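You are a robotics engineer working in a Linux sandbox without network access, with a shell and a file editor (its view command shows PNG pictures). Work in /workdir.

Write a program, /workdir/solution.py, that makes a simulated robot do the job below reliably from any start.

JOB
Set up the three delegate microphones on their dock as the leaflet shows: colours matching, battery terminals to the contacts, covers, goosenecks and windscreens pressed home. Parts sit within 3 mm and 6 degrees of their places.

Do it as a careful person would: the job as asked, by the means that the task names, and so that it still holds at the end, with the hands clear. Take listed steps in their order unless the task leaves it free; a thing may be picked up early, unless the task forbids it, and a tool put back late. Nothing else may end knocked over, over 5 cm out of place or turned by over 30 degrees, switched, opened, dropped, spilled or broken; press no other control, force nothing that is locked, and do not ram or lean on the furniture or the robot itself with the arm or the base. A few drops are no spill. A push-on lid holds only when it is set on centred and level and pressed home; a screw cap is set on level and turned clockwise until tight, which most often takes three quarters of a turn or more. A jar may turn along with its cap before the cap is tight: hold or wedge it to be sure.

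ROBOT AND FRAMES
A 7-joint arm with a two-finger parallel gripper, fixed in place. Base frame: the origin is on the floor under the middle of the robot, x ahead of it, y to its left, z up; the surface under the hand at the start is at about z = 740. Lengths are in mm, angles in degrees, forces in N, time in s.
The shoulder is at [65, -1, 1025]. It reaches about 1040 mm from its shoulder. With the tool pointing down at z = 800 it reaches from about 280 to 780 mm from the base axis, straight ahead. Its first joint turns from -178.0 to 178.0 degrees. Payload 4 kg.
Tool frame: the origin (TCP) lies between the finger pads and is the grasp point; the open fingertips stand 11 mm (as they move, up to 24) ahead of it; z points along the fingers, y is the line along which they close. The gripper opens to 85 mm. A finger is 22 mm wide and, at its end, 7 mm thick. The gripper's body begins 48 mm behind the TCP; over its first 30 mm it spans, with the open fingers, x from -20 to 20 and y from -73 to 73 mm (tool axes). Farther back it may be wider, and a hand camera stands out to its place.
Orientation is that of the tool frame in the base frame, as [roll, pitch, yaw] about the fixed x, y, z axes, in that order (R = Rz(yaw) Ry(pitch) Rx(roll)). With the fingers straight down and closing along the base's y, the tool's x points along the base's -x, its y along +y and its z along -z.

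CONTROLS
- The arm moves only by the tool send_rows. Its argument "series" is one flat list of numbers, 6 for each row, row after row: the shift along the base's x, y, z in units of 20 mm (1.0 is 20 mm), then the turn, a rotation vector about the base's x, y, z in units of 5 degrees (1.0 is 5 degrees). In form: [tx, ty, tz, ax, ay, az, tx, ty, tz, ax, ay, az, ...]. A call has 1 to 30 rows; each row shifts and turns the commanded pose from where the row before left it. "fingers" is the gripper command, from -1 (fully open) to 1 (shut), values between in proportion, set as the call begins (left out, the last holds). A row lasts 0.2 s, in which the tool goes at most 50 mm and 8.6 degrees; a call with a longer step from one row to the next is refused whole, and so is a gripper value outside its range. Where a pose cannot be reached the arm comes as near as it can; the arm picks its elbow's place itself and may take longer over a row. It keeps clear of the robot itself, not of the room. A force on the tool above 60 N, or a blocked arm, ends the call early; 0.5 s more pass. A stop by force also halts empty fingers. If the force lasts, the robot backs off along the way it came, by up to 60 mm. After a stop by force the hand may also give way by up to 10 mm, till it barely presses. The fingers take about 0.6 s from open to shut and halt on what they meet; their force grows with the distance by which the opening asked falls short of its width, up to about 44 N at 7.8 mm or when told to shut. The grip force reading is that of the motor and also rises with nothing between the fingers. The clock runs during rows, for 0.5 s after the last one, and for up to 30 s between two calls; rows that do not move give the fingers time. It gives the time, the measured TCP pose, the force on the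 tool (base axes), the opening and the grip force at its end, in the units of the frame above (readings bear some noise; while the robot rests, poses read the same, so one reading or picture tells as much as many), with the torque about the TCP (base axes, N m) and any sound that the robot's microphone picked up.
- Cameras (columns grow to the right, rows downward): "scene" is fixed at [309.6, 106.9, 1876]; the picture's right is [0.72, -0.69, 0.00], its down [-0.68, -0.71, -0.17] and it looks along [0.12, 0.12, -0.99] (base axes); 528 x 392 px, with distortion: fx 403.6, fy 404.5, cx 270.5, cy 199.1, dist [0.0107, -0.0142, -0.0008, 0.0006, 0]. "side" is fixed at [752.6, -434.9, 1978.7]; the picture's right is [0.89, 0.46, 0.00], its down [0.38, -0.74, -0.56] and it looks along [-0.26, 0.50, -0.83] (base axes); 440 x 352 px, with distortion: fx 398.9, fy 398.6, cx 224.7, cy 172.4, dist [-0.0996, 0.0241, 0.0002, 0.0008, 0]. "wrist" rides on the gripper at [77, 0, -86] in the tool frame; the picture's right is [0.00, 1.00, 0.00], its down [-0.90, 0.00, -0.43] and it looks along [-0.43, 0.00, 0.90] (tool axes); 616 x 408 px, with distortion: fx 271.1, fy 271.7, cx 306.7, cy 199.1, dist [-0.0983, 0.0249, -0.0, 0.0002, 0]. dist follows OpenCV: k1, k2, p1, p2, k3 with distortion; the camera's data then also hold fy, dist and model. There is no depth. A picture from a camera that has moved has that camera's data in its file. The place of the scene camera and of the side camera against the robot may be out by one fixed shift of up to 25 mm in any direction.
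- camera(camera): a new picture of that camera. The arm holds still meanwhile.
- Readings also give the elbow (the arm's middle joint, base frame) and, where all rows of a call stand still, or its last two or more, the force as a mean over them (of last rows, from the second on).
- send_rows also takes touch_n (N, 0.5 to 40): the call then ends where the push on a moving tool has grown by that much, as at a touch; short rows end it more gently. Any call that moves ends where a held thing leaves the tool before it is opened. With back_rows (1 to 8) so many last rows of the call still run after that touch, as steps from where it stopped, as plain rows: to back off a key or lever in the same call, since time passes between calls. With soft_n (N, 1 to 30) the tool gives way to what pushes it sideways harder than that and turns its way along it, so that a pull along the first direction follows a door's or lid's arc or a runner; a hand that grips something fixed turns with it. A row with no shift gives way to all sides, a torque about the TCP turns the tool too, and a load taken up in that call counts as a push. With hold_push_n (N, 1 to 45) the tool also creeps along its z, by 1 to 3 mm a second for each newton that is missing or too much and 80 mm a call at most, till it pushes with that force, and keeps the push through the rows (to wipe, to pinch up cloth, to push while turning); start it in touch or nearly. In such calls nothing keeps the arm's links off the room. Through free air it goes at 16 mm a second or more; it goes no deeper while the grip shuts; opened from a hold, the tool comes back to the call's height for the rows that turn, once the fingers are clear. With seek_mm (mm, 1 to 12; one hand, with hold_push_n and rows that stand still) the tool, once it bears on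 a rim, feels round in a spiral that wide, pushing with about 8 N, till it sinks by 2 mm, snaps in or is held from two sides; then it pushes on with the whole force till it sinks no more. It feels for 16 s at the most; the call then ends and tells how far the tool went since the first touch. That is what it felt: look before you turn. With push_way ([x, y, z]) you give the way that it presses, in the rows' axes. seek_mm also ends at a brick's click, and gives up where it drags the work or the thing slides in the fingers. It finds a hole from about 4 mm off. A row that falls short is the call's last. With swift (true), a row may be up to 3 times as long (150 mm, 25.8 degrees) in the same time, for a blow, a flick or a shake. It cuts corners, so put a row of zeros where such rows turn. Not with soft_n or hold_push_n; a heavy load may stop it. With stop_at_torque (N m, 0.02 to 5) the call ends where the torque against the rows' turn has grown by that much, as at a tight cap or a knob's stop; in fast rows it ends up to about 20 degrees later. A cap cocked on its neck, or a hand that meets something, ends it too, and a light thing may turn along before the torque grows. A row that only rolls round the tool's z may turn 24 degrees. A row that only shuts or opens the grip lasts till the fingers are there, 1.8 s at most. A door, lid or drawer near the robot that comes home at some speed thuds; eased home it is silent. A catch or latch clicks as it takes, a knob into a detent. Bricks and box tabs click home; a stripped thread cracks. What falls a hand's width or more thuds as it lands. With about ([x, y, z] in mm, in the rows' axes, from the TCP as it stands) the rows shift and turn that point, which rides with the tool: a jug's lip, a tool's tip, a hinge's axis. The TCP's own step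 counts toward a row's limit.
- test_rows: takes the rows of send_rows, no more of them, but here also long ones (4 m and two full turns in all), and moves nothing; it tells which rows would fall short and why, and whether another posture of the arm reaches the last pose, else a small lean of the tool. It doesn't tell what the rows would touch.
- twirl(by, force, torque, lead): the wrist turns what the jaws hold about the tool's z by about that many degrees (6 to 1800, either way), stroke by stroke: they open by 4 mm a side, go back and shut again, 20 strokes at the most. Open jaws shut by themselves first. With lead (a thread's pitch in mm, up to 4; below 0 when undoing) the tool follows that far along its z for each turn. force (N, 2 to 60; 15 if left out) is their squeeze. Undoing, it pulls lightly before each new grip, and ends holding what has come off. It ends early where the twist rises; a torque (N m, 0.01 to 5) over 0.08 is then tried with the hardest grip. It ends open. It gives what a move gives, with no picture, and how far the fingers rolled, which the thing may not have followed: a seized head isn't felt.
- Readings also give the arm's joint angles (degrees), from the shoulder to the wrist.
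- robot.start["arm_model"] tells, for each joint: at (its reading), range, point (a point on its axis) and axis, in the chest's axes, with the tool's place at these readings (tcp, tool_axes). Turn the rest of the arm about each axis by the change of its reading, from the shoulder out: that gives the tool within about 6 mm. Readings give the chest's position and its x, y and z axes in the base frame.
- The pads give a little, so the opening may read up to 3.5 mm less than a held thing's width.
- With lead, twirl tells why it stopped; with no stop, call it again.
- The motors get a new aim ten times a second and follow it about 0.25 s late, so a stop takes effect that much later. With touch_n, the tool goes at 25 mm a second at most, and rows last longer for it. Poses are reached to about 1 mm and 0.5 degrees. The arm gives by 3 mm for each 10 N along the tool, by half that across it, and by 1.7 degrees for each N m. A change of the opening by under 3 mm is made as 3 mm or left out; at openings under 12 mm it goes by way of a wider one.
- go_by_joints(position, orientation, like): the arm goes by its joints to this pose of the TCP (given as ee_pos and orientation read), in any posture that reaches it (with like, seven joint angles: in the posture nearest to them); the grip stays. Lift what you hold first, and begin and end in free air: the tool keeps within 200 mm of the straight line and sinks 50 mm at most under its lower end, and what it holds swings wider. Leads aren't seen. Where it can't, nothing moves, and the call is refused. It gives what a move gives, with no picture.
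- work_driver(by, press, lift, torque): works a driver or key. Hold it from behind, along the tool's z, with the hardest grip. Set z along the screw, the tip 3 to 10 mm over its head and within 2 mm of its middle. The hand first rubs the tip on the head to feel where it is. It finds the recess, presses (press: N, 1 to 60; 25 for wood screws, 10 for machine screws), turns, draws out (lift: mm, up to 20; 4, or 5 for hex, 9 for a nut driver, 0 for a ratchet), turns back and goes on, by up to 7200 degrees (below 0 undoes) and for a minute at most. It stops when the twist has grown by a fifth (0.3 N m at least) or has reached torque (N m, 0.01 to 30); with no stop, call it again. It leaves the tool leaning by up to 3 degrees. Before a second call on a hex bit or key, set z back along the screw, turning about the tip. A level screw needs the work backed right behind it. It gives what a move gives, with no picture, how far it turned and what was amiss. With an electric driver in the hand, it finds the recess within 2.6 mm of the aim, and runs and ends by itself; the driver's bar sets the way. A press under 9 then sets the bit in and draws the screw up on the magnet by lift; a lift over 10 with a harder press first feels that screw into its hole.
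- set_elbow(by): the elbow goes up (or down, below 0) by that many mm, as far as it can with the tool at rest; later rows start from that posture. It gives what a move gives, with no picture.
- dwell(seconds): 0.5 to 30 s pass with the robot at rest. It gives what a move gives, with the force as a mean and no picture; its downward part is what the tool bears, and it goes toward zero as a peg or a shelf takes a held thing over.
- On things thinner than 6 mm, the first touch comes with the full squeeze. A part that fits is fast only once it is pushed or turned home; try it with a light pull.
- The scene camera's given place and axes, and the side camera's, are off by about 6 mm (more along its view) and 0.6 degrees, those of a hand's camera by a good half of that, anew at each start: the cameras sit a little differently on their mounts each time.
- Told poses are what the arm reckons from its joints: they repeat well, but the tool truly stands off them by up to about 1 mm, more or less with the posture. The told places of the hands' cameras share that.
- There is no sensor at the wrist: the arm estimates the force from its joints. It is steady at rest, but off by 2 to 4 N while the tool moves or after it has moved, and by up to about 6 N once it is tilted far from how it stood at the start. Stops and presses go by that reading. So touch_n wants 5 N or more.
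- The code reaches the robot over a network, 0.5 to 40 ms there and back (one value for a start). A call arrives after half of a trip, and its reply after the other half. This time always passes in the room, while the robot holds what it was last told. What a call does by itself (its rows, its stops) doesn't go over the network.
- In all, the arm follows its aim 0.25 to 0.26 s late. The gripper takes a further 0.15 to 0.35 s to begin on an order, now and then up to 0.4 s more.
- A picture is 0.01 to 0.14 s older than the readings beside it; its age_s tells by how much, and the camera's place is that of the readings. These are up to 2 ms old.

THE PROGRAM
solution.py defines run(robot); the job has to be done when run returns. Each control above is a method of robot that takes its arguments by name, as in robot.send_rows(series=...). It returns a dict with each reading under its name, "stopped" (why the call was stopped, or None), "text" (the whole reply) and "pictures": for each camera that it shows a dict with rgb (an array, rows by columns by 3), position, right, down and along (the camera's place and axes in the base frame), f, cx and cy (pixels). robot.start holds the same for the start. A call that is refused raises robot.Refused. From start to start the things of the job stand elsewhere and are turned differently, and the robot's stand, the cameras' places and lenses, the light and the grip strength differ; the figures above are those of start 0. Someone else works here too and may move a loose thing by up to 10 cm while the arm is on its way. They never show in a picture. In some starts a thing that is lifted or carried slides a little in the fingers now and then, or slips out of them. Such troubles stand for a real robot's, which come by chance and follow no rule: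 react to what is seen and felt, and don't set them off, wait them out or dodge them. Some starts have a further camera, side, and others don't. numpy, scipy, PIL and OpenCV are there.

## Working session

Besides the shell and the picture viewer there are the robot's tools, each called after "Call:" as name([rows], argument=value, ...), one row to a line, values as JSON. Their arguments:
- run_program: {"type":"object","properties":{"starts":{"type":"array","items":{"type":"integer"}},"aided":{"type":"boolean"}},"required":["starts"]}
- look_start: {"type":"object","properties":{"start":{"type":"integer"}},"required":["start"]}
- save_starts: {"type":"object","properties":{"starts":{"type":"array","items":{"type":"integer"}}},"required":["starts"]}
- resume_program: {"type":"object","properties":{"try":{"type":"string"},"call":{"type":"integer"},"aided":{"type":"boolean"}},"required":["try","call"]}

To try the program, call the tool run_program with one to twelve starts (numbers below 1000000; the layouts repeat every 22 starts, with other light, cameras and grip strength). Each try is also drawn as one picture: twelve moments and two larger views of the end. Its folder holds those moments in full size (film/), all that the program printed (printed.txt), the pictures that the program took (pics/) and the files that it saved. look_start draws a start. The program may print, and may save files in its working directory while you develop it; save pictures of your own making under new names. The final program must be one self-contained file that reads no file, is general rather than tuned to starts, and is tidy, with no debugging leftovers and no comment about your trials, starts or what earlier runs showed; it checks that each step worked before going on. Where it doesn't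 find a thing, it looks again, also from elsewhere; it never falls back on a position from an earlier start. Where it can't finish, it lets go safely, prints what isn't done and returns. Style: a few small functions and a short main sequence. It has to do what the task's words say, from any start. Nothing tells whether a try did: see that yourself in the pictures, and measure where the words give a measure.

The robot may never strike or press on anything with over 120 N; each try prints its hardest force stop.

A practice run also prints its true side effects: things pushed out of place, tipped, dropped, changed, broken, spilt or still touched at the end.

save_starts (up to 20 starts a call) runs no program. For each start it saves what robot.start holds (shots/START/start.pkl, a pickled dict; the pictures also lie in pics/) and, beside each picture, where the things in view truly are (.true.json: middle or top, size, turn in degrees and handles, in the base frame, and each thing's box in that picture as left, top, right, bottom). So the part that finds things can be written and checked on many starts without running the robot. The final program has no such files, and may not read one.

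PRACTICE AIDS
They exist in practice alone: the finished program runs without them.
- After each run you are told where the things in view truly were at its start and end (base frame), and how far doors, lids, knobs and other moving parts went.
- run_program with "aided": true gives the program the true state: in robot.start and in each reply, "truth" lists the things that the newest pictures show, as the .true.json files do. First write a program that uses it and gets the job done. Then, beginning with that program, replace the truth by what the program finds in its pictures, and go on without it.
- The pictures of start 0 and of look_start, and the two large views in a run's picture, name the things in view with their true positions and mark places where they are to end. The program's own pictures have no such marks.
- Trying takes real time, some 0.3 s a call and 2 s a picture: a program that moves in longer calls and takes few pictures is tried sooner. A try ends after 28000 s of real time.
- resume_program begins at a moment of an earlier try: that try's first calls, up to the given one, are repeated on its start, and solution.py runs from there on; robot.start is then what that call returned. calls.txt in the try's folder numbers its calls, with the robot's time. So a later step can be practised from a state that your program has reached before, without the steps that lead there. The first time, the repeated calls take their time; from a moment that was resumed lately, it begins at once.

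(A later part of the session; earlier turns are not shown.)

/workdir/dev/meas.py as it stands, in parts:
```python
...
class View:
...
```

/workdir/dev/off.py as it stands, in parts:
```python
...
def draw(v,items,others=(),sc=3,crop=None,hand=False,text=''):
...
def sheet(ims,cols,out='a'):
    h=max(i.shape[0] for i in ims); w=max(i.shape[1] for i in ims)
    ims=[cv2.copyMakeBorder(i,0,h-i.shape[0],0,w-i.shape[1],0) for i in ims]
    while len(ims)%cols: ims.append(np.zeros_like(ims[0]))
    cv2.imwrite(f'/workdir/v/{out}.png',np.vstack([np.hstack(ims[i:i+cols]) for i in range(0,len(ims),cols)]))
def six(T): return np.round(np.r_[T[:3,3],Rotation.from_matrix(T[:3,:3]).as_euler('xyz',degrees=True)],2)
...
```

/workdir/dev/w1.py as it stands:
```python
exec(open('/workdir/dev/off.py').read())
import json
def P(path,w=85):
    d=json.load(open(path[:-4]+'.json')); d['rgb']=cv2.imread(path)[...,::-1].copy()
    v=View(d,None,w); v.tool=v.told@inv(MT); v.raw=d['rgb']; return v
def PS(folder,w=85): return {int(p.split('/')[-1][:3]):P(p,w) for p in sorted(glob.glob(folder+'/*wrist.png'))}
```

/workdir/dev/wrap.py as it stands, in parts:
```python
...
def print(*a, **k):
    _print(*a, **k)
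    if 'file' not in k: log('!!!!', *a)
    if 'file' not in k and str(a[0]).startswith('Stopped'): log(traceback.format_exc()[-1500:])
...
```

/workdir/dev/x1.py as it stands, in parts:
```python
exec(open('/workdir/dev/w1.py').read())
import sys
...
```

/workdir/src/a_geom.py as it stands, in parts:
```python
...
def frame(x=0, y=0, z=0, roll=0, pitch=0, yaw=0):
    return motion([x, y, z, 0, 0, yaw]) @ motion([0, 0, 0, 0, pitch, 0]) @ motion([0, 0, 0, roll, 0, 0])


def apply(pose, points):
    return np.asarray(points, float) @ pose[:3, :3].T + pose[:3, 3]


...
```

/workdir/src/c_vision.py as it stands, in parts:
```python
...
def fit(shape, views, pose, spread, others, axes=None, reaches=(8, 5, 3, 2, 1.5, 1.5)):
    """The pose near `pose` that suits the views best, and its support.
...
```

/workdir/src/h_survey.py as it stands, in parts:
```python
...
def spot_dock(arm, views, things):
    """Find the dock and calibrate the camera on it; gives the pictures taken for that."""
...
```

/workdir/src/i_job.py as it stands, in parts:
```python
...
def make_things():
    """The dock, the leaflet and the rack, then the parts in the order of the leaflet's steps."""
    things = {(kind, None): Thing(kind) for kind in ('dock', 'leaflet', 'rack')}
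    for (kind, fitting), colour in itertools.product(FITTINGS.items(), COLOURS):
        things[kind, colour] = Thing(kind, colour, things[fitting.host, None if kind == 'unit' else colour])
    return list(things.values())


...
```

Call:
run_program(starts=[5500,5501,5502,5503,5504,5505,5506,5507,5508,5509,5510,5511])

```text
start 5500: the program ran to its end; ended at 1073 s after 567 calls; force stops 0; side effects: none; picture: runs/044_start5500/film.png
truly, at the start (base frame, mm): charging dock middle [497.0, 249.0, 751.0], turned -45.0 degrees; delegate unit middle [372.0, 449.0, 758.0], turned -47.0 degrees; block battery middle [466.0, 31.0, 749.0], turned -166.0 degrees; name plate middle [748.0, 15.0, 778.0], turned -45.0 degrees; delegate unit middle [261.0, 666.0, 758.0], turned -169.0 degrees; block battery middle [301.0, 228.0, 749.0], turned -62.0 degrees; name plate middle [652.0, 112.0, 778.0], turned -45.0 degrees; delegate unit middle [217.0, 475.0, 758.0], turned -29.0 degrees; block battery middle [345.0, 161.0, 749.0], turned 125.0 degrees; name plate middle [700.0, 63.0, 778.0], turned -45.0 degrees; battery cover middle [26.0, 444.0, 747.0], turned 54.0 degrees; gooseneck middle [745.0, 108.0, 837.0], turned 45.0 degrees; foam windscreen middle [633.0, 26.0, 753.0], turned -74.0 degrees; battery cover middle [222.0, 289.0, 747.0], turned 155.0 degrees; gooseneck middle [793.0, 60.0, 837.0], turned 45.0 degrees; foam windscreen middle [659.0, -65.0, 753.0], turned -119.0 degrees
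truly, at the end (base frame, mm): charging dock middle [497.0, 249.0, 751.0], turned -45.0 degrees; delegate unit middle [434.0, 320.0, 772.0], turned -45.0 degrees; block battery middle [568.0, 186.0, 776.0], turned -46.0 degrees; name plate middle [390.0, 278.0, 798.0], turned -45.0 degrees; delegate unit middle [501.0, 252.0, 772.0], turned -45.0 degrees; block battery middle [503.0, 254.0, 776.0], turned -45.0 degrees; name plate middle [458.0, 210.0, 798.0], turned -45.0 degrees; delegate unit middle [567.0, 185.0, 772.0], turned -45.0 degrees; block battery middle [436.0, 322.0, 776.0], turned -45.0 degrees; name plate middle [525.0, 142.0, 798.0], turned -45.0 degrees; battery cover middle [435.0, 321.0, 793.0], turned -45.0 degrees; gooseneck middle [470.0, 356.0, 857.0], turned 67.0 degrees; foam windscreen middle [470.0, 356.0, 934.0], turned 169.0 degrees; battery cover middle [502.0, 254.0, 793.0], turned 135.0 degrees; gooseneck middle [538.0, 289.0, 857.0], turned 83.0 degrees; foam windscreen middle [538.0, 289.0, 934.0], turned -99.0 degrees
battery (red): it slipped in the fingers
battery (red): the fingers did not close on it
battery (red): it slipped in the fingers
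plate (red): it slipped in the fingers
All three microphones are set up.

start 5501: the program ran to its end; ended at 897 s after 512 calls; force stops 0; side effects: none; picture: runs/044_start5501/film.png
truly, at the start (base frame, mm): charging dock middle [518.0, 275.0, 751.0], turned -49.0 degrees; delegate unit middle [407.0, 482.0, 758.0], turned -46.0 degrees; block battery middle [530.0, -37.0, 749.0], turned 10.0 degrees; name plate middle [757.0, 15.0, 778.0], turned -52.0 degrees; delegate unit middle [238.0, 664.0, 758.0], turned -127.0 degrees; block battery middle [306.0, 280.0, 749.0], turned 68.0 degrees; name plate middle [672.0, 122.0, 778.0], turned -52.0 degrees; delegate unit middle [320.0, 518.0, 758.0], turned -42.0 degrees; block battery middle [509.0, 482.0, 749.0], turned 134.0 degrees; name plate middle [714.0, 69.0, 778.0], turned -52.0 degrees; battery cover middle [205.0, 553.0, 747.0], turned -1.0 degrees; gooseneck middle [764.0, 108.0, 837.0], turned 38.0 degrees; foam windscreen middle [596.0, 73.0, 753.0], turned -151.0 degrees; battery cover middle [194.0, 288.0, 747.0], turned 130.0 degrees; gooseneck middle [806.0, 55.0, 837.0], turned 38.0 degrees; foam windscreen middle [432.0, 146.0, 753.0], turned 74.0 degrees
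truly, at the end (base frame, mm): charging dock middle [518.0, 275.0, 751.0], turned -49.0 degrees; delegate unit middle [460.0, 350.0, 772.0], turned -50.0 degrees; block battery middle [461.0, 350.0, 776.0], turned -49.0 degrees; name plate middle [414.0, 311.0, 798.0], turned -50.0 degrees; delegate unit middle [522.0, 278.0, 772.0], turned -49.0 degrees; block battery middle [524.0, 280.0, 776.0], turned -49.0 degrees; name plate middle [477.0, 239.0, 798.0], turned -49.0 degrees; delegate unit middle [584.0, 206.0, 772.0], turned -49.0 degrees; block battery middle [587.0, 208.0, 776.0], turned -50.0 degrees; name plate middle [539.0, 167.0, 798.0], turned -49.0 degrees; battery cover middle [462.0, 351.0, 793.0], turned -50.0 degrees; gooseneck middle [500.0, 384.0, 857.0], turned 77.0 degrees; foam windscreen middle [500.0, 384.0, 934.0], turned 138.0 degrees; battery cover middle [523.0, 280.0, 793.0], turned 130.0 degrees; gooseneck middle [561.0, 312.0, 857.0], turned 51.0 degrees; foam windscreen middle [561.0, 312.0, 934.0], turned -94.0 degrees
All three microphones are set up.

start 5502: the program ran to its end; ended at 908 s after 493 calls; force stops 0; side effects: none; picture: runs/044_start5502/film.png
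truly, at the start (base frame, mm): charging dock middle [505.0, 51.0, 751.0], turned -90.0 degrees; delegate unit middle [539.0, 264.0, 758.0], turned 89.0 degrees; block battery middle [639.0, 95.0, 749.0], turned -16.0 degrees; name plate middle [473.0, -282.0, 778.0], turned -90.0 degrees; delegate unit middle [475.0, 487.0, 758.0], turned 22.0 degrees; block battery middle [377.0, -226.0, 749.0], turned 173.0 degrees; name plate middle [474.0, -146.0, 778.0], turned -90.0 degrees; delegate unit middle [542.0, 351.0, 758.0], turned -91.0 degrees; block battery middle [368.0, 221.0, 749.0], turned 136.0 degrees; name plate middle [473.0, -214.0, 778.0], turned -90.0 degrees; battery cover middle [370.0, 480.0, 747.0], turned -24.0 degrees; gooseneck middle [536.0, -215.0, 837.0], turned 0.0 degrees; foam windscreen middle [640.0, -393.0, 753.0], turned -61.0 degrees; battery cover middle [280.0, 189.0, 747.0], turned 30.0 degrees; gooseneck middle [536.0, -283.0, 837.0], turned 0.0 degrees; foam windscreen middle [291.0, 109.0, 753.0], turned 139.0 degrees
truly, at the end (base frame, mm): charging dock middle [505.0, 51.0, 751.0], turned -90.0 degrees; delegate unit middle [511.0, 147.0, 772.0], turned -90.0 degrees; block battery middle [512.0, 147.0, 776.0], turned -89.0 degrees; name plate middle [451.0, 147.0, 798.0], turned -90.0 degrees; delegate unit middle [509.0, 51.0, 772.0], turned -91.0 degrees; block battery middle [511.0, -43.0, 776.0], turned -91.0 degrees; name plate middle [449.0, 53.0, 798.0], turned -92.0 degrees; delegate unit middle [510.0, -44.0, 772.0], turned -91.0 degrees; block battery middle [511.0, 51.0, 776.0], turned -90.0 degrees; name plate middle [451.0, -43.0, 798.0], turned -91.0 degrees; battery cover middle [513.0, 147.0, 793.0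], turned -91.0 degrees; gooseneck middle [563.0, 146.0, 857.0], turned 39.0 degrees; foam windscreen middle [563.0, 146.0, 934.0], turned 129.0 degrees; battery cover middle [511.0, 51.0, 793.0], turned -91.0 degrees; gooseneck middle [561.0, 50.0, 857.0], turned 43.0 degrees; foam windscreen middle [561.0, 50.0, 934.0], turned 164.0 degrees
All three microphones are set up.

start 5503: the program ran to its end; ended at 1419 s after 690 calls; force stops 0; side effects: none; picture: runs/044_start5503/film.png
truly, at the start (base frame, mm): charging dock middle [461.0, -88.0, 751.0], turned -79.0 degrees; delegate unit middle [534.0, 124.0, 758.0], turned -85.0 degrees; block battery middle [306.0, -26.0, 749.0], turned 149.0 degrees; name plate middle [573.0, -494.0, 778.0], turned -68.0 degrees; delegate unit middle [598.0, 393.0, 758.0], turned -63.0 degrees; block battery middle [618.0, -23.0, 749.0], turned -49.0 degrees; name plate middle [522.0, -368.0, 778.0], turned -68.0 degrees; delegate unit middle [602.0, 236.0, 758.0], turned -65.0 degrees; block battery middle [306.0, 179.0, 749.0], turned 133.0 degrees; name plate middle [547.0, -431.0, 778.0], turned -68.0 degrees; battery cover middle [442.0, 352.0, 747.0], turned 2.0 degrees; gooseneck middle [606.0, -407.0, 837.0], turned 22.0 degrees; foam windscreen middle [329.0, -324.0, 753.0], turned 142.0 degrees; battery cover middle [340.0, 342.0, 747.0], turned -104.0 degrees; gooseneck middle [632.0, -470.0, 837.0], turned 22.0 degrees; foam windscreen middle [417.0, -326.0, 753.0], turned 164.0 degrees
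truly, at the end (base frame, mm): charging dock middle [461.0, -88.0, 751.0], turned -79.0 degrees; delegate unit middle [449.0, 7.0, 772.0], turned -79.0 degrees; block battery middle [468.0, -87.0, 776.0], turned -80.0 degrees; name plate middle [389.0, -5.0, 798.0], turned -79.0 degrees; delegate unit middle [465.0, -88.0, 772.0], turned -80.0 degrees; block battery middle [450.0, 7.0, 776.0], turned -79.0 degrees; name plate middle [407.0, -99.0, 798.0], turned -80.0 degrees; delegate unit middle [483.0, -181.0, 772.0], turned -80.0 degrees; block battery middle [486.0, -180.0, 776.0], turned -80.0 degrees; name plate middle [424.0, -192.0, 798.0], turned -80.0 degrees; battery cover middle [451.0, 7.0, 793.0], turned -79.0 degrees; gooseneck middle [500.0, 16.0, 857.0], turned 92.0 degrees; foam windscreen middle [500.0, 16.0, 934.0], turned 132.0 degrees; battery cover middle [467.0, -88.0, 793.0], turned -80.0 degrees; gooseneck middle [516.0, -78.0, 857.0], turned 71.0 degrees; foam windscreen middle [516.0, -78.0, 934.0], turned -117.0 degrees
unit (red): it is not where it was
windscreen (green): it does not go in
windscreen (green): it does not go in
windscreen (green): it does not go in
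All three microphones are set up.

start 5504: the program ran to its end; ended at 805 s after 455 calls; force stops 0; side effects: none; picture: runs/044_start5504/film.png
truly, at the start (base frame, mm): charging dock middle [515.0, -111.0, 751.0], turned -84.0 degrees; delegate unit middle [479.0, 121.0, 758.0], turned -98.0 degrees; block battery middle [333.0, -213.0, 749.0], turned 67.0 degrees; name plate middle [528.0, -480.0, 778.0], turned -109.0 degrees; delegate unit middle [702.0, 245.0, 758.0], turned -81.0 degrees; block battery middle [335.0, -90.0, 749.0], turned 173.0 degrees; name plate middle [573.0, -352.0, 778.0], turned -109.0 degrees; delegate unit middle [513.0, 246.0, 758.0], turned -76.0 degrees; block battery middle [377.0, -359.0, 749.0], turned -72.0 degrees; name plate middle [550.0, -416.0, 778.0], turned -109.0 degrees; battery cover middle [357.0, 290.0, 747.0], turned 57.0 degrees; gooseneck middle [610.0, -437.0, 837.0], turned -19.0 degrees; foam windscreen middle [317.0, -317.0, 753.0], turned -172.0 degrees; battery cover middle [349.0, 168.0, 747.0], turned 89.0 degrees; gooseneck middle [587.0, -501.0, 837.0], turned -19.0 degrees; foam windscreen middle [270.0, -120.0, 753.0], turned 121.0 degrees
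truly, at the end (base frame, mm): charging dock middle [515.0, -111.0, 751.0], turned -84.0 degrees; delegate unit middle [511.0, -17.0, 772.0], turned -84.0 degrees; block battery middle [523.0, -109.0, 776.0], turned -84.0 degrees; name plate middle [450.0, -22.0, 798.0], turned -84.0 degrees; delegate unit middle [520.0, -111.0, 772.0], turned -84.0 degrees; block battery middle [531.0, -205.0, 776.0], turned -84.0 degrees; name plate middle [461.0, -116.0, 798.0], turned -84.0 degrees; delegate unit middle [529.0, -205.0, 772.0], turned -84.0 degrees; block battery middle [512.0, -18.0, 776.0], turned -84.0 degrees; name plate middle [470.0, -211.0, 798.0], turned -84.0 degrees; battery cover middle [513.0, -17.0, 793.0], turned 96.0 degrees; gooseneck middle [562.0, -12.0, 857.0], turned 26.0 degrees; foam windscreen middle [562.0, -12.0, 934.0], turned 115.0 degrees; battery cover middle [522.0, -110.0, 793.0], turned 96.0 degrees; gooseneck middle [572.0, -105.0, 857.0], turned 22.0 degrees; foam windscreen middle [572.0, -105.0, 934.0], turned -144.0 degrees
All three microphones are set up.

start 5505: the program ran to its end; ended at 979 s after 518 calls; force stops 0; side effects: none; picture: runs/044_start5505/film.png
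truly, at the start (base frame, mm): charging dock middle [398.0, 367.0, 751.0], turned 41.0 degrees; delegate unit middle [331.0, 566.0, 758.0], turned -51.0 degrees; block battery middle [353.0, 145.0, 749.0], turned -115.0 degrees; name plate middle [613.0, 125.0, 778.0], turned -28.0 degrees; delegate unit middle [108.0, 753.0, 758.0], turned -163.0 degrees; block battery middle [191.0, 402.0, 749.0], turned -147.0 degrees; name plate middle [493.0, 189.0, 778.0], turned -28.0 degrees; delegate unit middle [228.0, 645.0, 758.0], turned -59.0 degrees; block battery middle [242.0, 246.0, 749.0], turned -162.0 degrees; name plate middle [553.0, 157.0, 778.0], turned -28.0 degrees; battery cover middle [2.0, 489.0, 747.0], turned 135.0 degrees; gooseneck middle [583.0, 213.0, 837.0], turned 62.0 degrees; foam windscreen middle [480.0, 79.0, 753.0], turned -59.0 degrees; battery cover middle [101.0, 397.0, 747.0], turned -158.0 degrees; gooseneck middle [643.0, 181.0, 837.0], turned 62.0 degrees; foam windscreen middle [517.0, 21.0, 753.0], turned 139.0 degrees
truly, at the end (base frame, mm): charging dock middle [398.0, 367.0, 751.0], turned 41.0 degrees; delegate unit middle [324.0, 309.0, 772.0], turned 41.0 degrees; block battery middle [323.0, 310.0, 776.0], turned 41.0 degrees; name plate middle [364.0, 265.0, 798.0], turned 41.0 degrees; delegate unit middle [396.0, 371.0, 772.0], turned 40.0 degrees; block battery middle [465.0, 436.0, 776.0], turned 42.0 degrees; name plate middle [435.0, 325.0, 798.0], turned 40.0 degrees; delegate unit middle [467.0, 433.0, 772.0], turned 41.0 degrees; block battery middle [395.0, 372.0, 776.0], turned 41.0 degrees; name plate middle [506.0, 388.0, 798.0], turned 41.0 degrees; battery cover middle [322.0, 311.0, 793.0], turned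 -139.0 degrees; gooseneck middle [290.0, 349.0, 857.0], turned 151.0 degrees; foam windscreen middle [290.0, 349.0, 934.0], turned 176.0 degrees; battery cover middle [394.0, 373.0, 793.0], turned -139.0 degrees; gooseneck middle [362.0, 411.0, 857.0], turned 111.0 degrees; foam windscreen middle [362.0, 411.0, 934.0], turned -43.0 degrees
cover (red): it slipped in the fingers
All three microphones are set up.

start 5506: the program ran to its end; ended at 1080 s after 565 calls; force stops 0; side effects: none; picture: runs/044_start5506/film.png
truly, at the start (base frame, mm): charging dock middle [470.0, 330.0, 751.0], turned -49.0 degrees; delegate unit middle [300.0, 522.0, 758.0], turned -59.0 degrees; block battery middle [420.0, 140.0, 749.0], turned 105.0 degrees; name plate middle [761.0, 58.0, 778.0], turned -42.0 degrees; delegate unit middle [75.0, 513.0, 758.0], turned -1.0 degrees; block battery middle [566.0, 145.0, 749.0], turned -149.0 degrees; name plate middle [660.0, 149.0, 778.0], turned -42.0 degrees; delegate unit middle [172.0, 636.0, 758.0], turned -92.0 degrees; block battery middle [663.0, 340.0, 749.0], turned 137.0 degrees; name plate middle [710.0, 104.0, 778.0], turned -42.0 degrees; battery cover middle [451.0, 600.0, 747.0], turned 80.0 degrees; gooseneck middle [752.0, 151.0, 837.0], turned 48.0 degrees; foam windscreen middle [576.0, 33.0, 753.0], turned -86.0 degrees; battery cover middle [166.0, 429.0, 747.0], turned -69.0 degrees; gooseneck middle [803.0, 105.0, 837.0], turned 48.0 degrees; foam windscreen middle [360.0, 181.0, 753.0], turned -163.0 degrees
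truly, at the end (base frame, mm): charging dock middle [470.0, 330.0, 751.0], turned -49.0 degrees; delegate unit middle [412.0, 405.0, 772.0], turned -49.0 degrees; block battery middle [414.0, 406.0, 776.0], turned -48.0 degrees; name plate middle [368.0, 365.0, 798.0], turned -49.0 degrees; delegate unit middle [475.0, 333.0, 772.0], turned -49.0 degrees; block battery middle [477.0, 335.0, 776.0], turned -49.0 degrees; name plate middle [428.0, 293.0, 798.0], turned -49.0 degrees; delegate unit middle [536.0, 262.0, 772.0], turned -49.0 degrees; block battery middle [538.0, 264.0, 776.0], turned -49.0 degrees; name plate middle [491.0, 222.0, 798.0], turned -49.0 degrees; battery cover middle [413.0, 406.0, 793.0], turned 131.0 degrees; gooseneck middle [451.0, 439.0, 857.0], turned -100.0 degrees; foam windscreen middle [451.0, 439.0, 934.0], turned 171.0 degrees; battery cover middle [476.0, 334.0, 793.0], turned -49.0 degrees; gooseneck middle [514.0, 367.0, 857.0], turned 99.0 degrees; foam windscreen middle [514.0, 367.0, 934.0], turned -93.0 degrees
unit (green): it is not where it was
gooseneck (red): it slipped in the fingers
All three microphones are set up.

start 5507: the program ran to its end; ended at 1275 s after 643 calls; force stops 0; side effects: none; picture: runs/044_start5507/film.png
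truly, at the start (base frame, mm): charging dock middle [540.0, -203.0, 751.0], turned -100.0 degrees; delegate unit middle [525.0, 11.0, 758.0], turned -96.0 degrees; block battery middle [336.0, -429.0, 749.0], turned 78.0 degrees; name plate middle [466.0, -568.0, 778.0], turned -91.0 degrees; delegate unit middle [694.0, 173.0, 758.0], turned -116.0 degrees; block battery middle [368.0, -276.0, 749.0], turned 2.0 degrees; name plate middle [469.0, -432.0, 778.0], turned -91.0 degrees; delegate unit middle [528.0, 115.0, 758.0], turned -95.0 degrees; block battery middle [295.0, -370.0, 749.0], turned 79.0 degrees; name plate middle [468.0, -500.0, 778.0], turned -91.0 degrees; battery cover middle [288.0, 96.0, 747.0], turned -73.0 degrees; gooseneck middle [531.0, -502.0, 837.0], turned -1.0 degrees; foam windscreen middle [323.0, -525.0, 753.0], turned 97.0 degrees; battery cover middle [344.0, 242.0, 747.0], turned -70.0 degrees; gooseneck middle [529.0, -570.0, 837.0], turned -1.0 degrees; foam windscreen middle [320.0, -613.0, 753.0], turned -58.0 degrees
truly, at the end (base frame, mm): charging dock middle [540.0, -203.0, 751.0], turned -100.0 degrees; delegate unit middle [561.0, -110.0, 772.0], turned -99.0 degrees; block battery middle [563.0, -110.0, 776.0], turned -98.0 degrees; name plate middle [502.0, -99.0, 798.0], turned -100.0 degrees; delegate unit middle [544.0, -203.0, 772.0], turned -100.0 degrees; block battery middle [545.0, -203.0, 776.0], turned -100.0 degrees; name plate middle [486.0, -192.0, 798.0], turned -100.0 degrees; delegate unit middle [530.0, -298.0, 772.0], turned -100.0 degrees; block battery middle [531.0, -298.0, 776.0], turned -100.0 degrees; name plate middle [470.0, -288.0, 798.0], turned -100.0 degrees; battery cover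 middle [563.0, -111.0, 793.0], turned -100.0 degrees; gooseneck middle [612.0, -119.0, 857.0], turned 49.0 degrees; foam windscreen middle [612.0, -119.0, 934.0], turned 103.0 degrees; battery cover middle [546.0, -203.0, 793.0], turned -100.0 degrees; gooseneck middle [596.0, -212.0, 857.0], turned 32.0 degrees; foam windscreen middle [596.0, -212.0, 934.0], turned -145.0 degrees
battery (blue): it slipped in the fingers
battery (blue): it slipped in the fingers
battery (blue): it slipped in the fingers
plate (blue): it is not home
All three microphones are set up.

start 5508: the program ran to its end; ended at 991 s after 549 calls; force stops 0; side effects: none; picture: runs/044_start5508/film.png
truly, at the start (base frame, mm): charging dock middle [519.0, 283.0, 751.0], turned -39.0 degrees; delegate unit middle [424.0, 496.0, 758.0], turned -46.0 degrees; block battery middle [478.0, 82.0, 749.0], turned 173.0 degrees; name plate middle [725.0, -23.0, 778.0], turned -59.0 degrees; delegate unit middle [199.0, 600.0, 758.0], turned -85.0 degrees; block battery middle [236.0, 363.0, 749.0], turned 163.0 degrees; name plate middle [655.0, 93.0, 778.0], turned -59.0 degrees; delegate unit middle [299.0, 491.0, 758.0], turned 137.0 degrees; block battery middle [546.0, 43.0, 749.0], turned -118.0 degrees; name plate middle [690.0, 35.0, 778.0], turned -59.0 degrees; battery cover middle [160.0, 426.0, 747.0], turned 151.0 degrees; gooseneck middle [744.0, 68.0, 837.0], turned 31.0 degrees; foam windscreen middle [677.0, -151.0, 753.0], turned -74.0 degrees; battery cover middle [157.0, 302.0, 747.0], turned -39.0 degrees; gooseneck middle [779.0, 9.0, 837.0], turned 31.0 degrees; foam windscreen middle [782.0, 175.0, 753.0], turned -110.0 degrees
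truly, at the end (base frame, mm): charging dock middle [519.0, 283.0, 751.0], turned -39.0 degrees; delegate unit middle [449.0, 347.0, 772.0], turned -39.0 degrees; block battery middle [450.0, 349.0, 776.0], turned -39.0 degrees; name plate middle [411.0, 300.0, 798.0], turned -39.0 degrees; delegate unit middle [522.0, 287.0, 772.0], turned -38.0 degrees; block battery middle [596.0, 226.0, 776.0], turned -38.0 degrees; name plate middle [486.0, 240.0, 798.0], turned -38.0 degrees; delegate unit middle [595.0, 226.0, 772.0], turned -39.0 degrees; block battery middle [524.0, 289.0, 776.0], turned -37.0 degrees; name plate middle [558.0, 179.0, 798.0], turned -39.0 degrees; battery cover middle [451.0, 348.0, 793.0], turned 141.0 degrees; gooseneck middle [482.0, 387.0, 857.0], turned 80.0 degrees; foam windscreen middle [482.0, 387.0, 934.0], turned 143.0 degrees; battery cover middle [524.0, 289.0, 793.0], turned -38.0 degrees; gooseneck middle [554.0, 328.0, 857.0], turned 80.0 degrees; foam windscreen middle [554.0, 328.0, 934.0], turned -101.0 degrees
battery (green): it slipped in the fingers
plate (blue): it is not where it was
All three microphones are set up.

start 5509: the program ran to its end; ended at 1074 s after 587 calls; force stops 0; side effects: none; picture: runs/044_start5509/film.png
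truly, at the start (base frame, mm): charging dock middle [528.0, 276.0, 751.0], turned -49.0 degrees; delegate unit middle [390.0, 425.0, 758.0], turned 131.0 degrees; block battery middle [592.0, 44.0, 749.0], turned -174.0 degrees; name plate middle [739.0, -5.0, 778.0], turned -50.0 degrees; delegate unit middle [113.0, 603.0, 758.0], turned -164.0 degrees; block battery middle [384.0, 208.0, 749.0], turned -97.0 degrees; name plate middle [653.0, 100.0, 778.0], turned -50.0 degrees; delegate unit middle [401.0, 626.0, 758.0], turned -33.0 degrees; block battery middle [192.0, 355.0, 749.0], turned 108.0 degrees; name plate middle [696.0, 48.0, 778.0], turned -50.0 degrees; battery cover middle [310.0, 269.0, 747.0], turned -54.0 degrees; gooseneck middle [745.0, 88.0, 837.0], turned 40.0 degrees; foam windscreen middle [479.0, 36.0, 753.0], turned -6.0 degrees; battery cover middle [206.0, 255.0, 747.0], turned 32.0 degrees; gooseneck middle [788.0, 35.0, 837.0], turned 40.0 degrees; foam windscreen middle [946.0, 168.0, 753.0], turned -75.0 degrees
truly, at the end (base frame, mm): charging dock middle [528.0, 276.0, 751.0], turned -49.0 degrees; delegate unit middle [471.0, 351.0, 772.0], turned -49.0 degrees; block battery middle [535.0, 282.0, 776.0], turned -49.0 degrees; name plate middle [426.0, 313.0, 798.0], turned -50.0 degrees; delegate unit middle [532.0, 281.0, 772.0], turned -49.0 degrees; block battery middle [473.0, 352.0, 776.0], turned -48.0 degrees; name plate middle [486.0, 242.0, 798.0], turned -50.0 degrees; delegate unit middle [594.0, 208.0, 772.0], turned -50.0 degrees; block battery middle [595.0, 209.0, 776.0], turned -51.0 degrees; name plate middle [549.0, 171.0, 798.0], turned -50.0 degrees; battery cover middle [472.0, 352.0, 793.0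], turned -50.0 degrees; gooseneck middle [510.0, 385.0, 857.0], turned 77.0 degrees; foam windscreen middle [510.0, 385.0, 934.0], turned 173.0 degrees; battery cover middle [534.0, 282.0, 793.0], turned -49.0 degrees; gooseneck middle [572.0, 315.0, 857.0], turned 82.0 degrees; foam windscreen middle [572.0, 315.0, 934.0], turned -128.0 degrees
All three microphones are set up.

start 5510: the program ran to its end; ended at 865 s after 481 calls; force stops 0; side effects: none; picture: runs/044_start5510/film.png
truly, at the start (base frame, mm): charging dock middle [543.0, -147.0, 751.0], turned 92.0 degrees; delegate unit middle [586.0, 83.0, 758.0], turned -103.0 degrees; block battery middle [368.0, -509.0, 749.0], turned -106.0 degrees; name plate middle [477.0, -505.0, 778.0], turned -93.0 degrees; delegate unit middle [720.0, 301.0, 758.0], turned -105.0 degrees; block battery middle [384.0, -434.0, 749.0], turned -55.0 degrees; name plate middle [485.0, -370.0, 778.0], turned -93.0 degrees; delegate unit middle [546.0, 243.0, 758.0], turned -118.0 degrees; block battery middle [382.0, -299.0, 749.0], turned 78.0 degrees; name plate middle [481.0, -437.0, 778.0], turned -93.0 degrees; battery cover middle [416.0, 198.0, 747.0], turned -153.0 degrees; gooseneck middle [543.0, -441.0, 837.0], turned -3.0 degrees; foam windscreen middle [633.0, -444.0, 753.0], turned 2.0 degrees; battery cover middle [314.0, 155.0, 747.0], turned -137.0 degrees; gooseneck middle [539.0, -509.0, 837.0], turned -3.0 degrees; foam windscreen middle [352.0, -204.0, 753.0], turned 13.0 degrees
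truly, at the end (base frame, mm): charging dock middle [543.0, -147.0, 751.0], turned 92.0 degrees; delegate unit middle [542.0, -241.0, 772.0], turned 93.0 degrees; block battery middle [539.0, -146.0, 776.0], turned 92.0 degrees; name plate middle [603.0, -238.0, 798.0], turned 92.0 degrees; delegate unit middle [540.0, -146.0, 772.0], turned 92.0 degrees; block battery middle [533.0, -51.0, 776.0], turned 93.0 degrees; name plate middle [601.0, -143.0, 798.0], turned 92.0 degrees; delegate unit middle [535.0, -51.0, 772.0], turned 92.0 degrees; block battery middle [540.0, -242.0, 776.0], turned 93.0 degrees; name plate middle [596.0, -49.0, 798.0], turned 92.0 degrees; battery cover middle [540.0, -241.0, 793.0], turned 92.0 degrees; gooseneck middle [490.0, -243.0, 857.0], turned 63.0 degrees; foam windscreen middle [490.0, -243.0, 934.0], turned -128.0 degrees; battery cover middle [538.0, -146.0, 793.0], turned -88.0 degrees; gooseneck middle [488.0, -148.0, 857.0], turned 20.0 degrees; foam windscreen middle [488.0, -148.0, 934.0], turned -132.0 degrees
All three microphones are set up.

start 5511: the program ran to its end; ended at 1010 s after 534 calls; force stops 0; side effects: none; picture: runs/044_start5511/film.png
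truly, at the start (base frame, mm): charging dock middle [446.0, -67.0, 751.0], turned -87.0 degrees; delegate unit middle [520.0, 133.0, 758.0], turned -95.0 degrees; block battery middle [588.0, -49.0, 749.0], turned -18.0 degrees; name plate middle [393.0, -414.0, 778.0], turned -114.0 degrees; delegate unit middle [522.0, 431.0, 758.0], turned -59.0 degrees; block battery middle [594.0, 25.0, 749.0], turned 78.0 degrees; name plate middle [448.0, -290.0, 778.0], turned -114.0 degrees; delegate unit middle [583.0, 274.0, 758.0], turned -71.0 degrees; block battery middle [296.0, -217.0, 749.0], turned -177.0 degrees; name plate middle [420.0, -352.0, 778.0], turned -114.0 degrees; battery cover middle [332.0, 273.0, 747.0], turned 179.0 degrees; gooseneck middle [478.0, -378.0, 837.0], turned -24.0 degrees; foam windscreen middle [280.0, -307.0, 753.0], turned -92.0 degrees; battery cover middle [321.0, 393.0, 747.0], turned 10.0 degrees; gooseneck middle [450.0, -440.0, 837.0], turned -24.0 degrees; foam windscreen middle [311.0, -56.0, 753.0], turned 53.0 degrees
truly, at the end (base frame, mm): charging dock middle [446.0, -67.0, 751.0], turned -87.0 degrees; delegate unit middle [448.0, 29.0, 772.0], turned -87.0 degrees; block battery middle [450.0, 29.0, 776.0], turned -88.0 degrees; name plate middle [388.0, 26.0, 798.0], turned -87.0 degrees; delegate unit middle [452.0, -68.0, 772.0], turned -87.0 degrees; block battery middle [456.0, -161.0, 776.0], turned -87.0 degrees; name plate middle [392.0, -70.0, 798.0], turned -87.0 degrees; delegate unit middle [456.0, -162.0, 772.0], turned -87.0 degrees; block battery middle [453.0, -68.0, 776.0], turned -88.0 degrees; name plate middle [396.0, -165.0, 798.0], turned -87.0 degrees; battery cover middle [450.0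, 29.0, 793.0], turned 92.0 degrees; gooseneck middle [500.0, 31.0, 857.0], turned 80.0 degrees; foam windscreen middle [500.0, 31.0, 934.0], turned 108.0 degrees; battery cover middle [454.0, -68.0, 793.0], turned -87.0 degrees; gooseneck middle [504.0, -65.0, 857.0], turned 59.0 degrees; foam windscreen middle [504.0, -65.0, 934.0], turned -151.0 degrees
battery (red): it slipped in the fingers
cover (green): it slipped in the fingers
All three microphones are set up.
```

```bash
cd /workdir; cp solution.py keep/solution_044.py; cat > dev/x8.py <<'EOF'
exec(open('/workdir/dev/w1.py').read())
vs=PS('/workdir/runs/044_start5503/pics',24); ims=[]
for k,v in vs.items():
    p=v.tool
    if norm(p[:2,3]-[516,-78])<25 and p[2,3]>900 and p[2,2]>-.7:
        print(k,six(p)); im=cv2.resize(v.raw[100:330,230:390,::-1],None,fx=1.4,fy=1.4,interpolation=cv2.INTER_CUBIC); im=np.uint8(255*(im/255.)**.7); cv2.putText(im,str(k),(5,20),0,.6,(0,255,255),2); ims.append(im)
sheet(ims,8)
EOF
OMP_NUM_THREADS=1 python dev/x8.py
```

```text
373 [506.62 -86.84 979.07 -61.72  89.34 -20.84]
384 [507.21 -87.63 978.99 -52.59  89.36 -12.03]
386 [507.29 -87.5  964.83 -48.45  89.36  -7.35]
392 [506.46 -88.   952.92 -34.85  89.34   6.33]
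394 [506.4  -88.61 959.37 -58.34  89.4  -17.28]
419 [505.19 -88.49 979.88 -91.05  89.43 -50.09]
433 [ 507.24  -88.42  979.63 -113.41   89.56  -72.29]
435 [506.44 -88.3  965.81  80.95  89.96 121.57]
442 [506.9  -88.8  953.24  74.32  89.9  115.01]
444 [ 506.95  -89.11  961.85  154.     89.89 -165.37]
469 [507.2  -88.31 978.81 -37.61  89.49   3.43]
481 [507.91 -87.5  978.43 -81.07  89.42 -40.14]
483 [507.9  -86.47 966.53 -18.78  89.21  21.65]
488 [508.46 -87.85 953.45 -19.03  89.19  21.42]
490 [508.09 -87.98 943.57 -22.93  89.23  17.51]
492 [508.44 -88.02 953.39 -25.17  89.27  15.27]
517 [507.35 -87.35 978.28  45.18  89.83  85.74]
529 [ 507.71  -87.43  978.55  139.88   89.7  -179.4 ]
531 [ 507.41  -85.74  966.4   155.1    89.28 -164.15]
538 [ 507.41  -85.74  953.03  159.83   89.25 -159.41]
540 [ 507.1   -85.45  944.04  157.07   89.24 -162.14]
```

View /workdir/v/a.png

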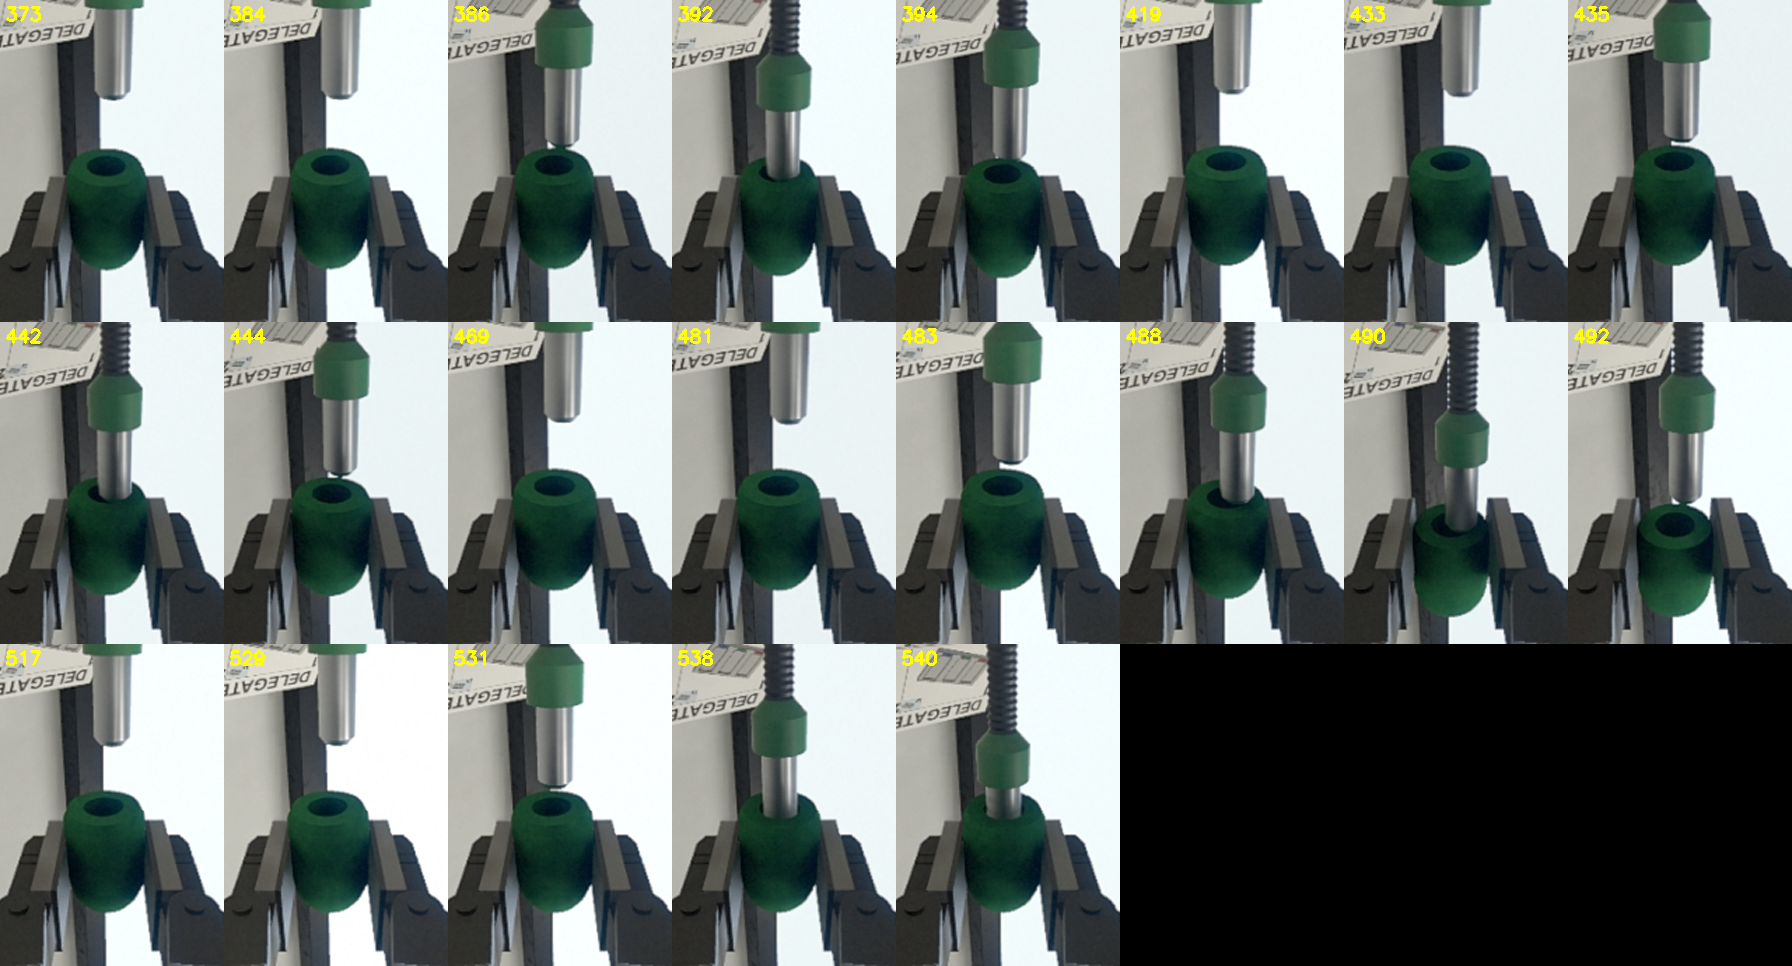

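```bash
cd /workdir; cat > dev/x9.py <<'EOF'
exec(open('/workdir/dev/w1.py').read())
ps=sorted(glob.glob('/workdir/runs/044_start5503/pics/*wrist.png')); w=[P(p) for p in ps[1:10]]
things=make_things(); look_at=lambda *a: w[6:]; spot_dock(None,w[:6],things); print(six(View.mount),six(things[0].pose))
vs=PS('/workdir/runs/044_start5503/pics',24); g=[t for t in things if str(t)=='gooseneck (green)'][0]; ims=[]
for k in (373,386,435,483,531):
    v=vs[k]; y=v.tool[:3,1]; z=v.tool[:3,2]; out=[]
    base=frame(516,-78,774.5)
    for name,sp,re in (('now',(.6,.6,.4,.05,.05,.1),(5,3,2,1.5,1.5)),('old',(.7,.7,.5,.7,.7,.1),(5,3,2,1.5,1.5))):
        out=[]
        for d in (-3,-2,-1,0,1,2,3):
            p0=frame(*d*y)@base; p,s=fit(g.shape,[v],p0,sp,[],p0,re); e=apply(p,[0,0,163])-apply(base,[0,0,163]); out.append('%5.1f %4.1f %4.1f %.2f'%(e@y,e@z,e[2],s))
            if d==0 and name=='now':
                im=draw(v,[(g,p)],sc=3); ims.append(im[:750,760:1120].copy())
        print(k,name,' |'.join(out))
sheet(ims,5)
EOF
OMP_NUM_THREADS=1 python dev/x9.py
```

```text
[ 1.18  2.45  1.33  0.28 -0.04  0.35] [460.99 -89.12 740.     0.    -0.01 -79.43]
373 now  -2.7  0.1 -0.1 0.28 | -1.8 -0.0 -0.4 0.26 | -1.1 -0.0 -0.4 0.36 | -0.2 -0.1 -0.5 0.40 |  1.6  0.1 -0.5 0.81 |  1.6  0.1 -0.6 0.78 |  1.7  0.1 -0.5 0.77
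373 old  -2.7  0.3 -0.1 0.30 | -1.1 -0.5 -0.5 0.36 | -1.2 -0.5 -0.5 0.35 | -0.2 -0.8 -0.5 0.41 |  1.7  0.1 -0.6 0.79 |  1.5  0.1 -0.6 0.80 |  1.4  0.0 -0.6 0.82
386 now  -3.0  0.0 -0.0 0.29 | -1.5  0.0 -0.1 0.26 | -1.3  0.1 -0.1 0.25 |  0.2  0.1 -0.1 0.25 |  1.4  0.2 -0.5 0.88 |  1.4  0.2 -0.5 0.87 |  1.5  0.3 -0.5 0.84
386 old  -2.9  0.4 -0.1 0.31 | -1.2  0.6 -0.1 0.31 | -1.3  0.6 -0.1 0.29 |  1.6  0.3 -0.5 0.73 |  1.4  0.3 -0.5 0.88 |  1.3  0.1 -0.5 0.91 |  1.2 -0.1 -0.5 0.90
435 now  -3.1 -0.0 -0.0 0.27 | -1.5  0.1 -0.2 0.31 | -1.4  0.1 -0.2 0.32 |  1.3  0.0 -0.7 0.82 |  1.3  0.1 -0.7 0.79 |  1.3  0.1 -0.7 0.78 |  3.0  0.2 -0.3 0.18
435 old  -3.2 -0.5 -0.0 0.29 | -1.4  0.4 -0.2 0.29 | -1.4  0.9 -0.2 0.32 |  1.4 -0.0 -0.7 0.75 |  1.2 -0.1 -0.7 0.86 |  1.1 -0.2 -0.7 0.90 |  1.0 -0.4 -0.8 0.90
483 now  -3.2 -0.2  0.2 0.28 | -2.4 -0.1 -0.1 0.28 | -0.8 -0.0 -0.2 0.30 |  0.2  0.0 -0.2 0.29 |  2.0  0.4 -0.8 0.82 |  2.0  0.4 -0.8 0.83 |  2.0  0.5 -0.8 0.84
483 old  -2.4 -0.6 -0.1 0.29 | -2.5 -0.8 -0.2 0.32 | -0.8  0.5 -0.3 0.35 |  0.3  0.7 -0.2 0.28 |  2.0  0.7 -0.8 0.79 |  1.9  0.6 -0.8 0.88 |  1.8  0.5 -0.8 0.91
531 now  -3.3 -0.0 -0.0 0.33 | -1.8  0.0 -0.1 0.26 | -0.8  0.1 -0.1 0.34 |  0.9  0.2 -0.4 0.83 |  1.0  0.2 -0.4 0.81 |  1.0  0.2 -0.4 0.81 |  3.0  0.0 -0.0 0.22
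531 old  -3.5 -0.7 -0.1 0.35 | -1.8 -0.0 -0.1 0.26 | -0.8  0.7 -0.1 0.37 |  1.0  0.4 -0.3 0.79 |  0.9  0.3 -0.4 0.91 |  0.8  0.1 -0.4 0.91 |  3.0  0.3 -0.0 0.24
```

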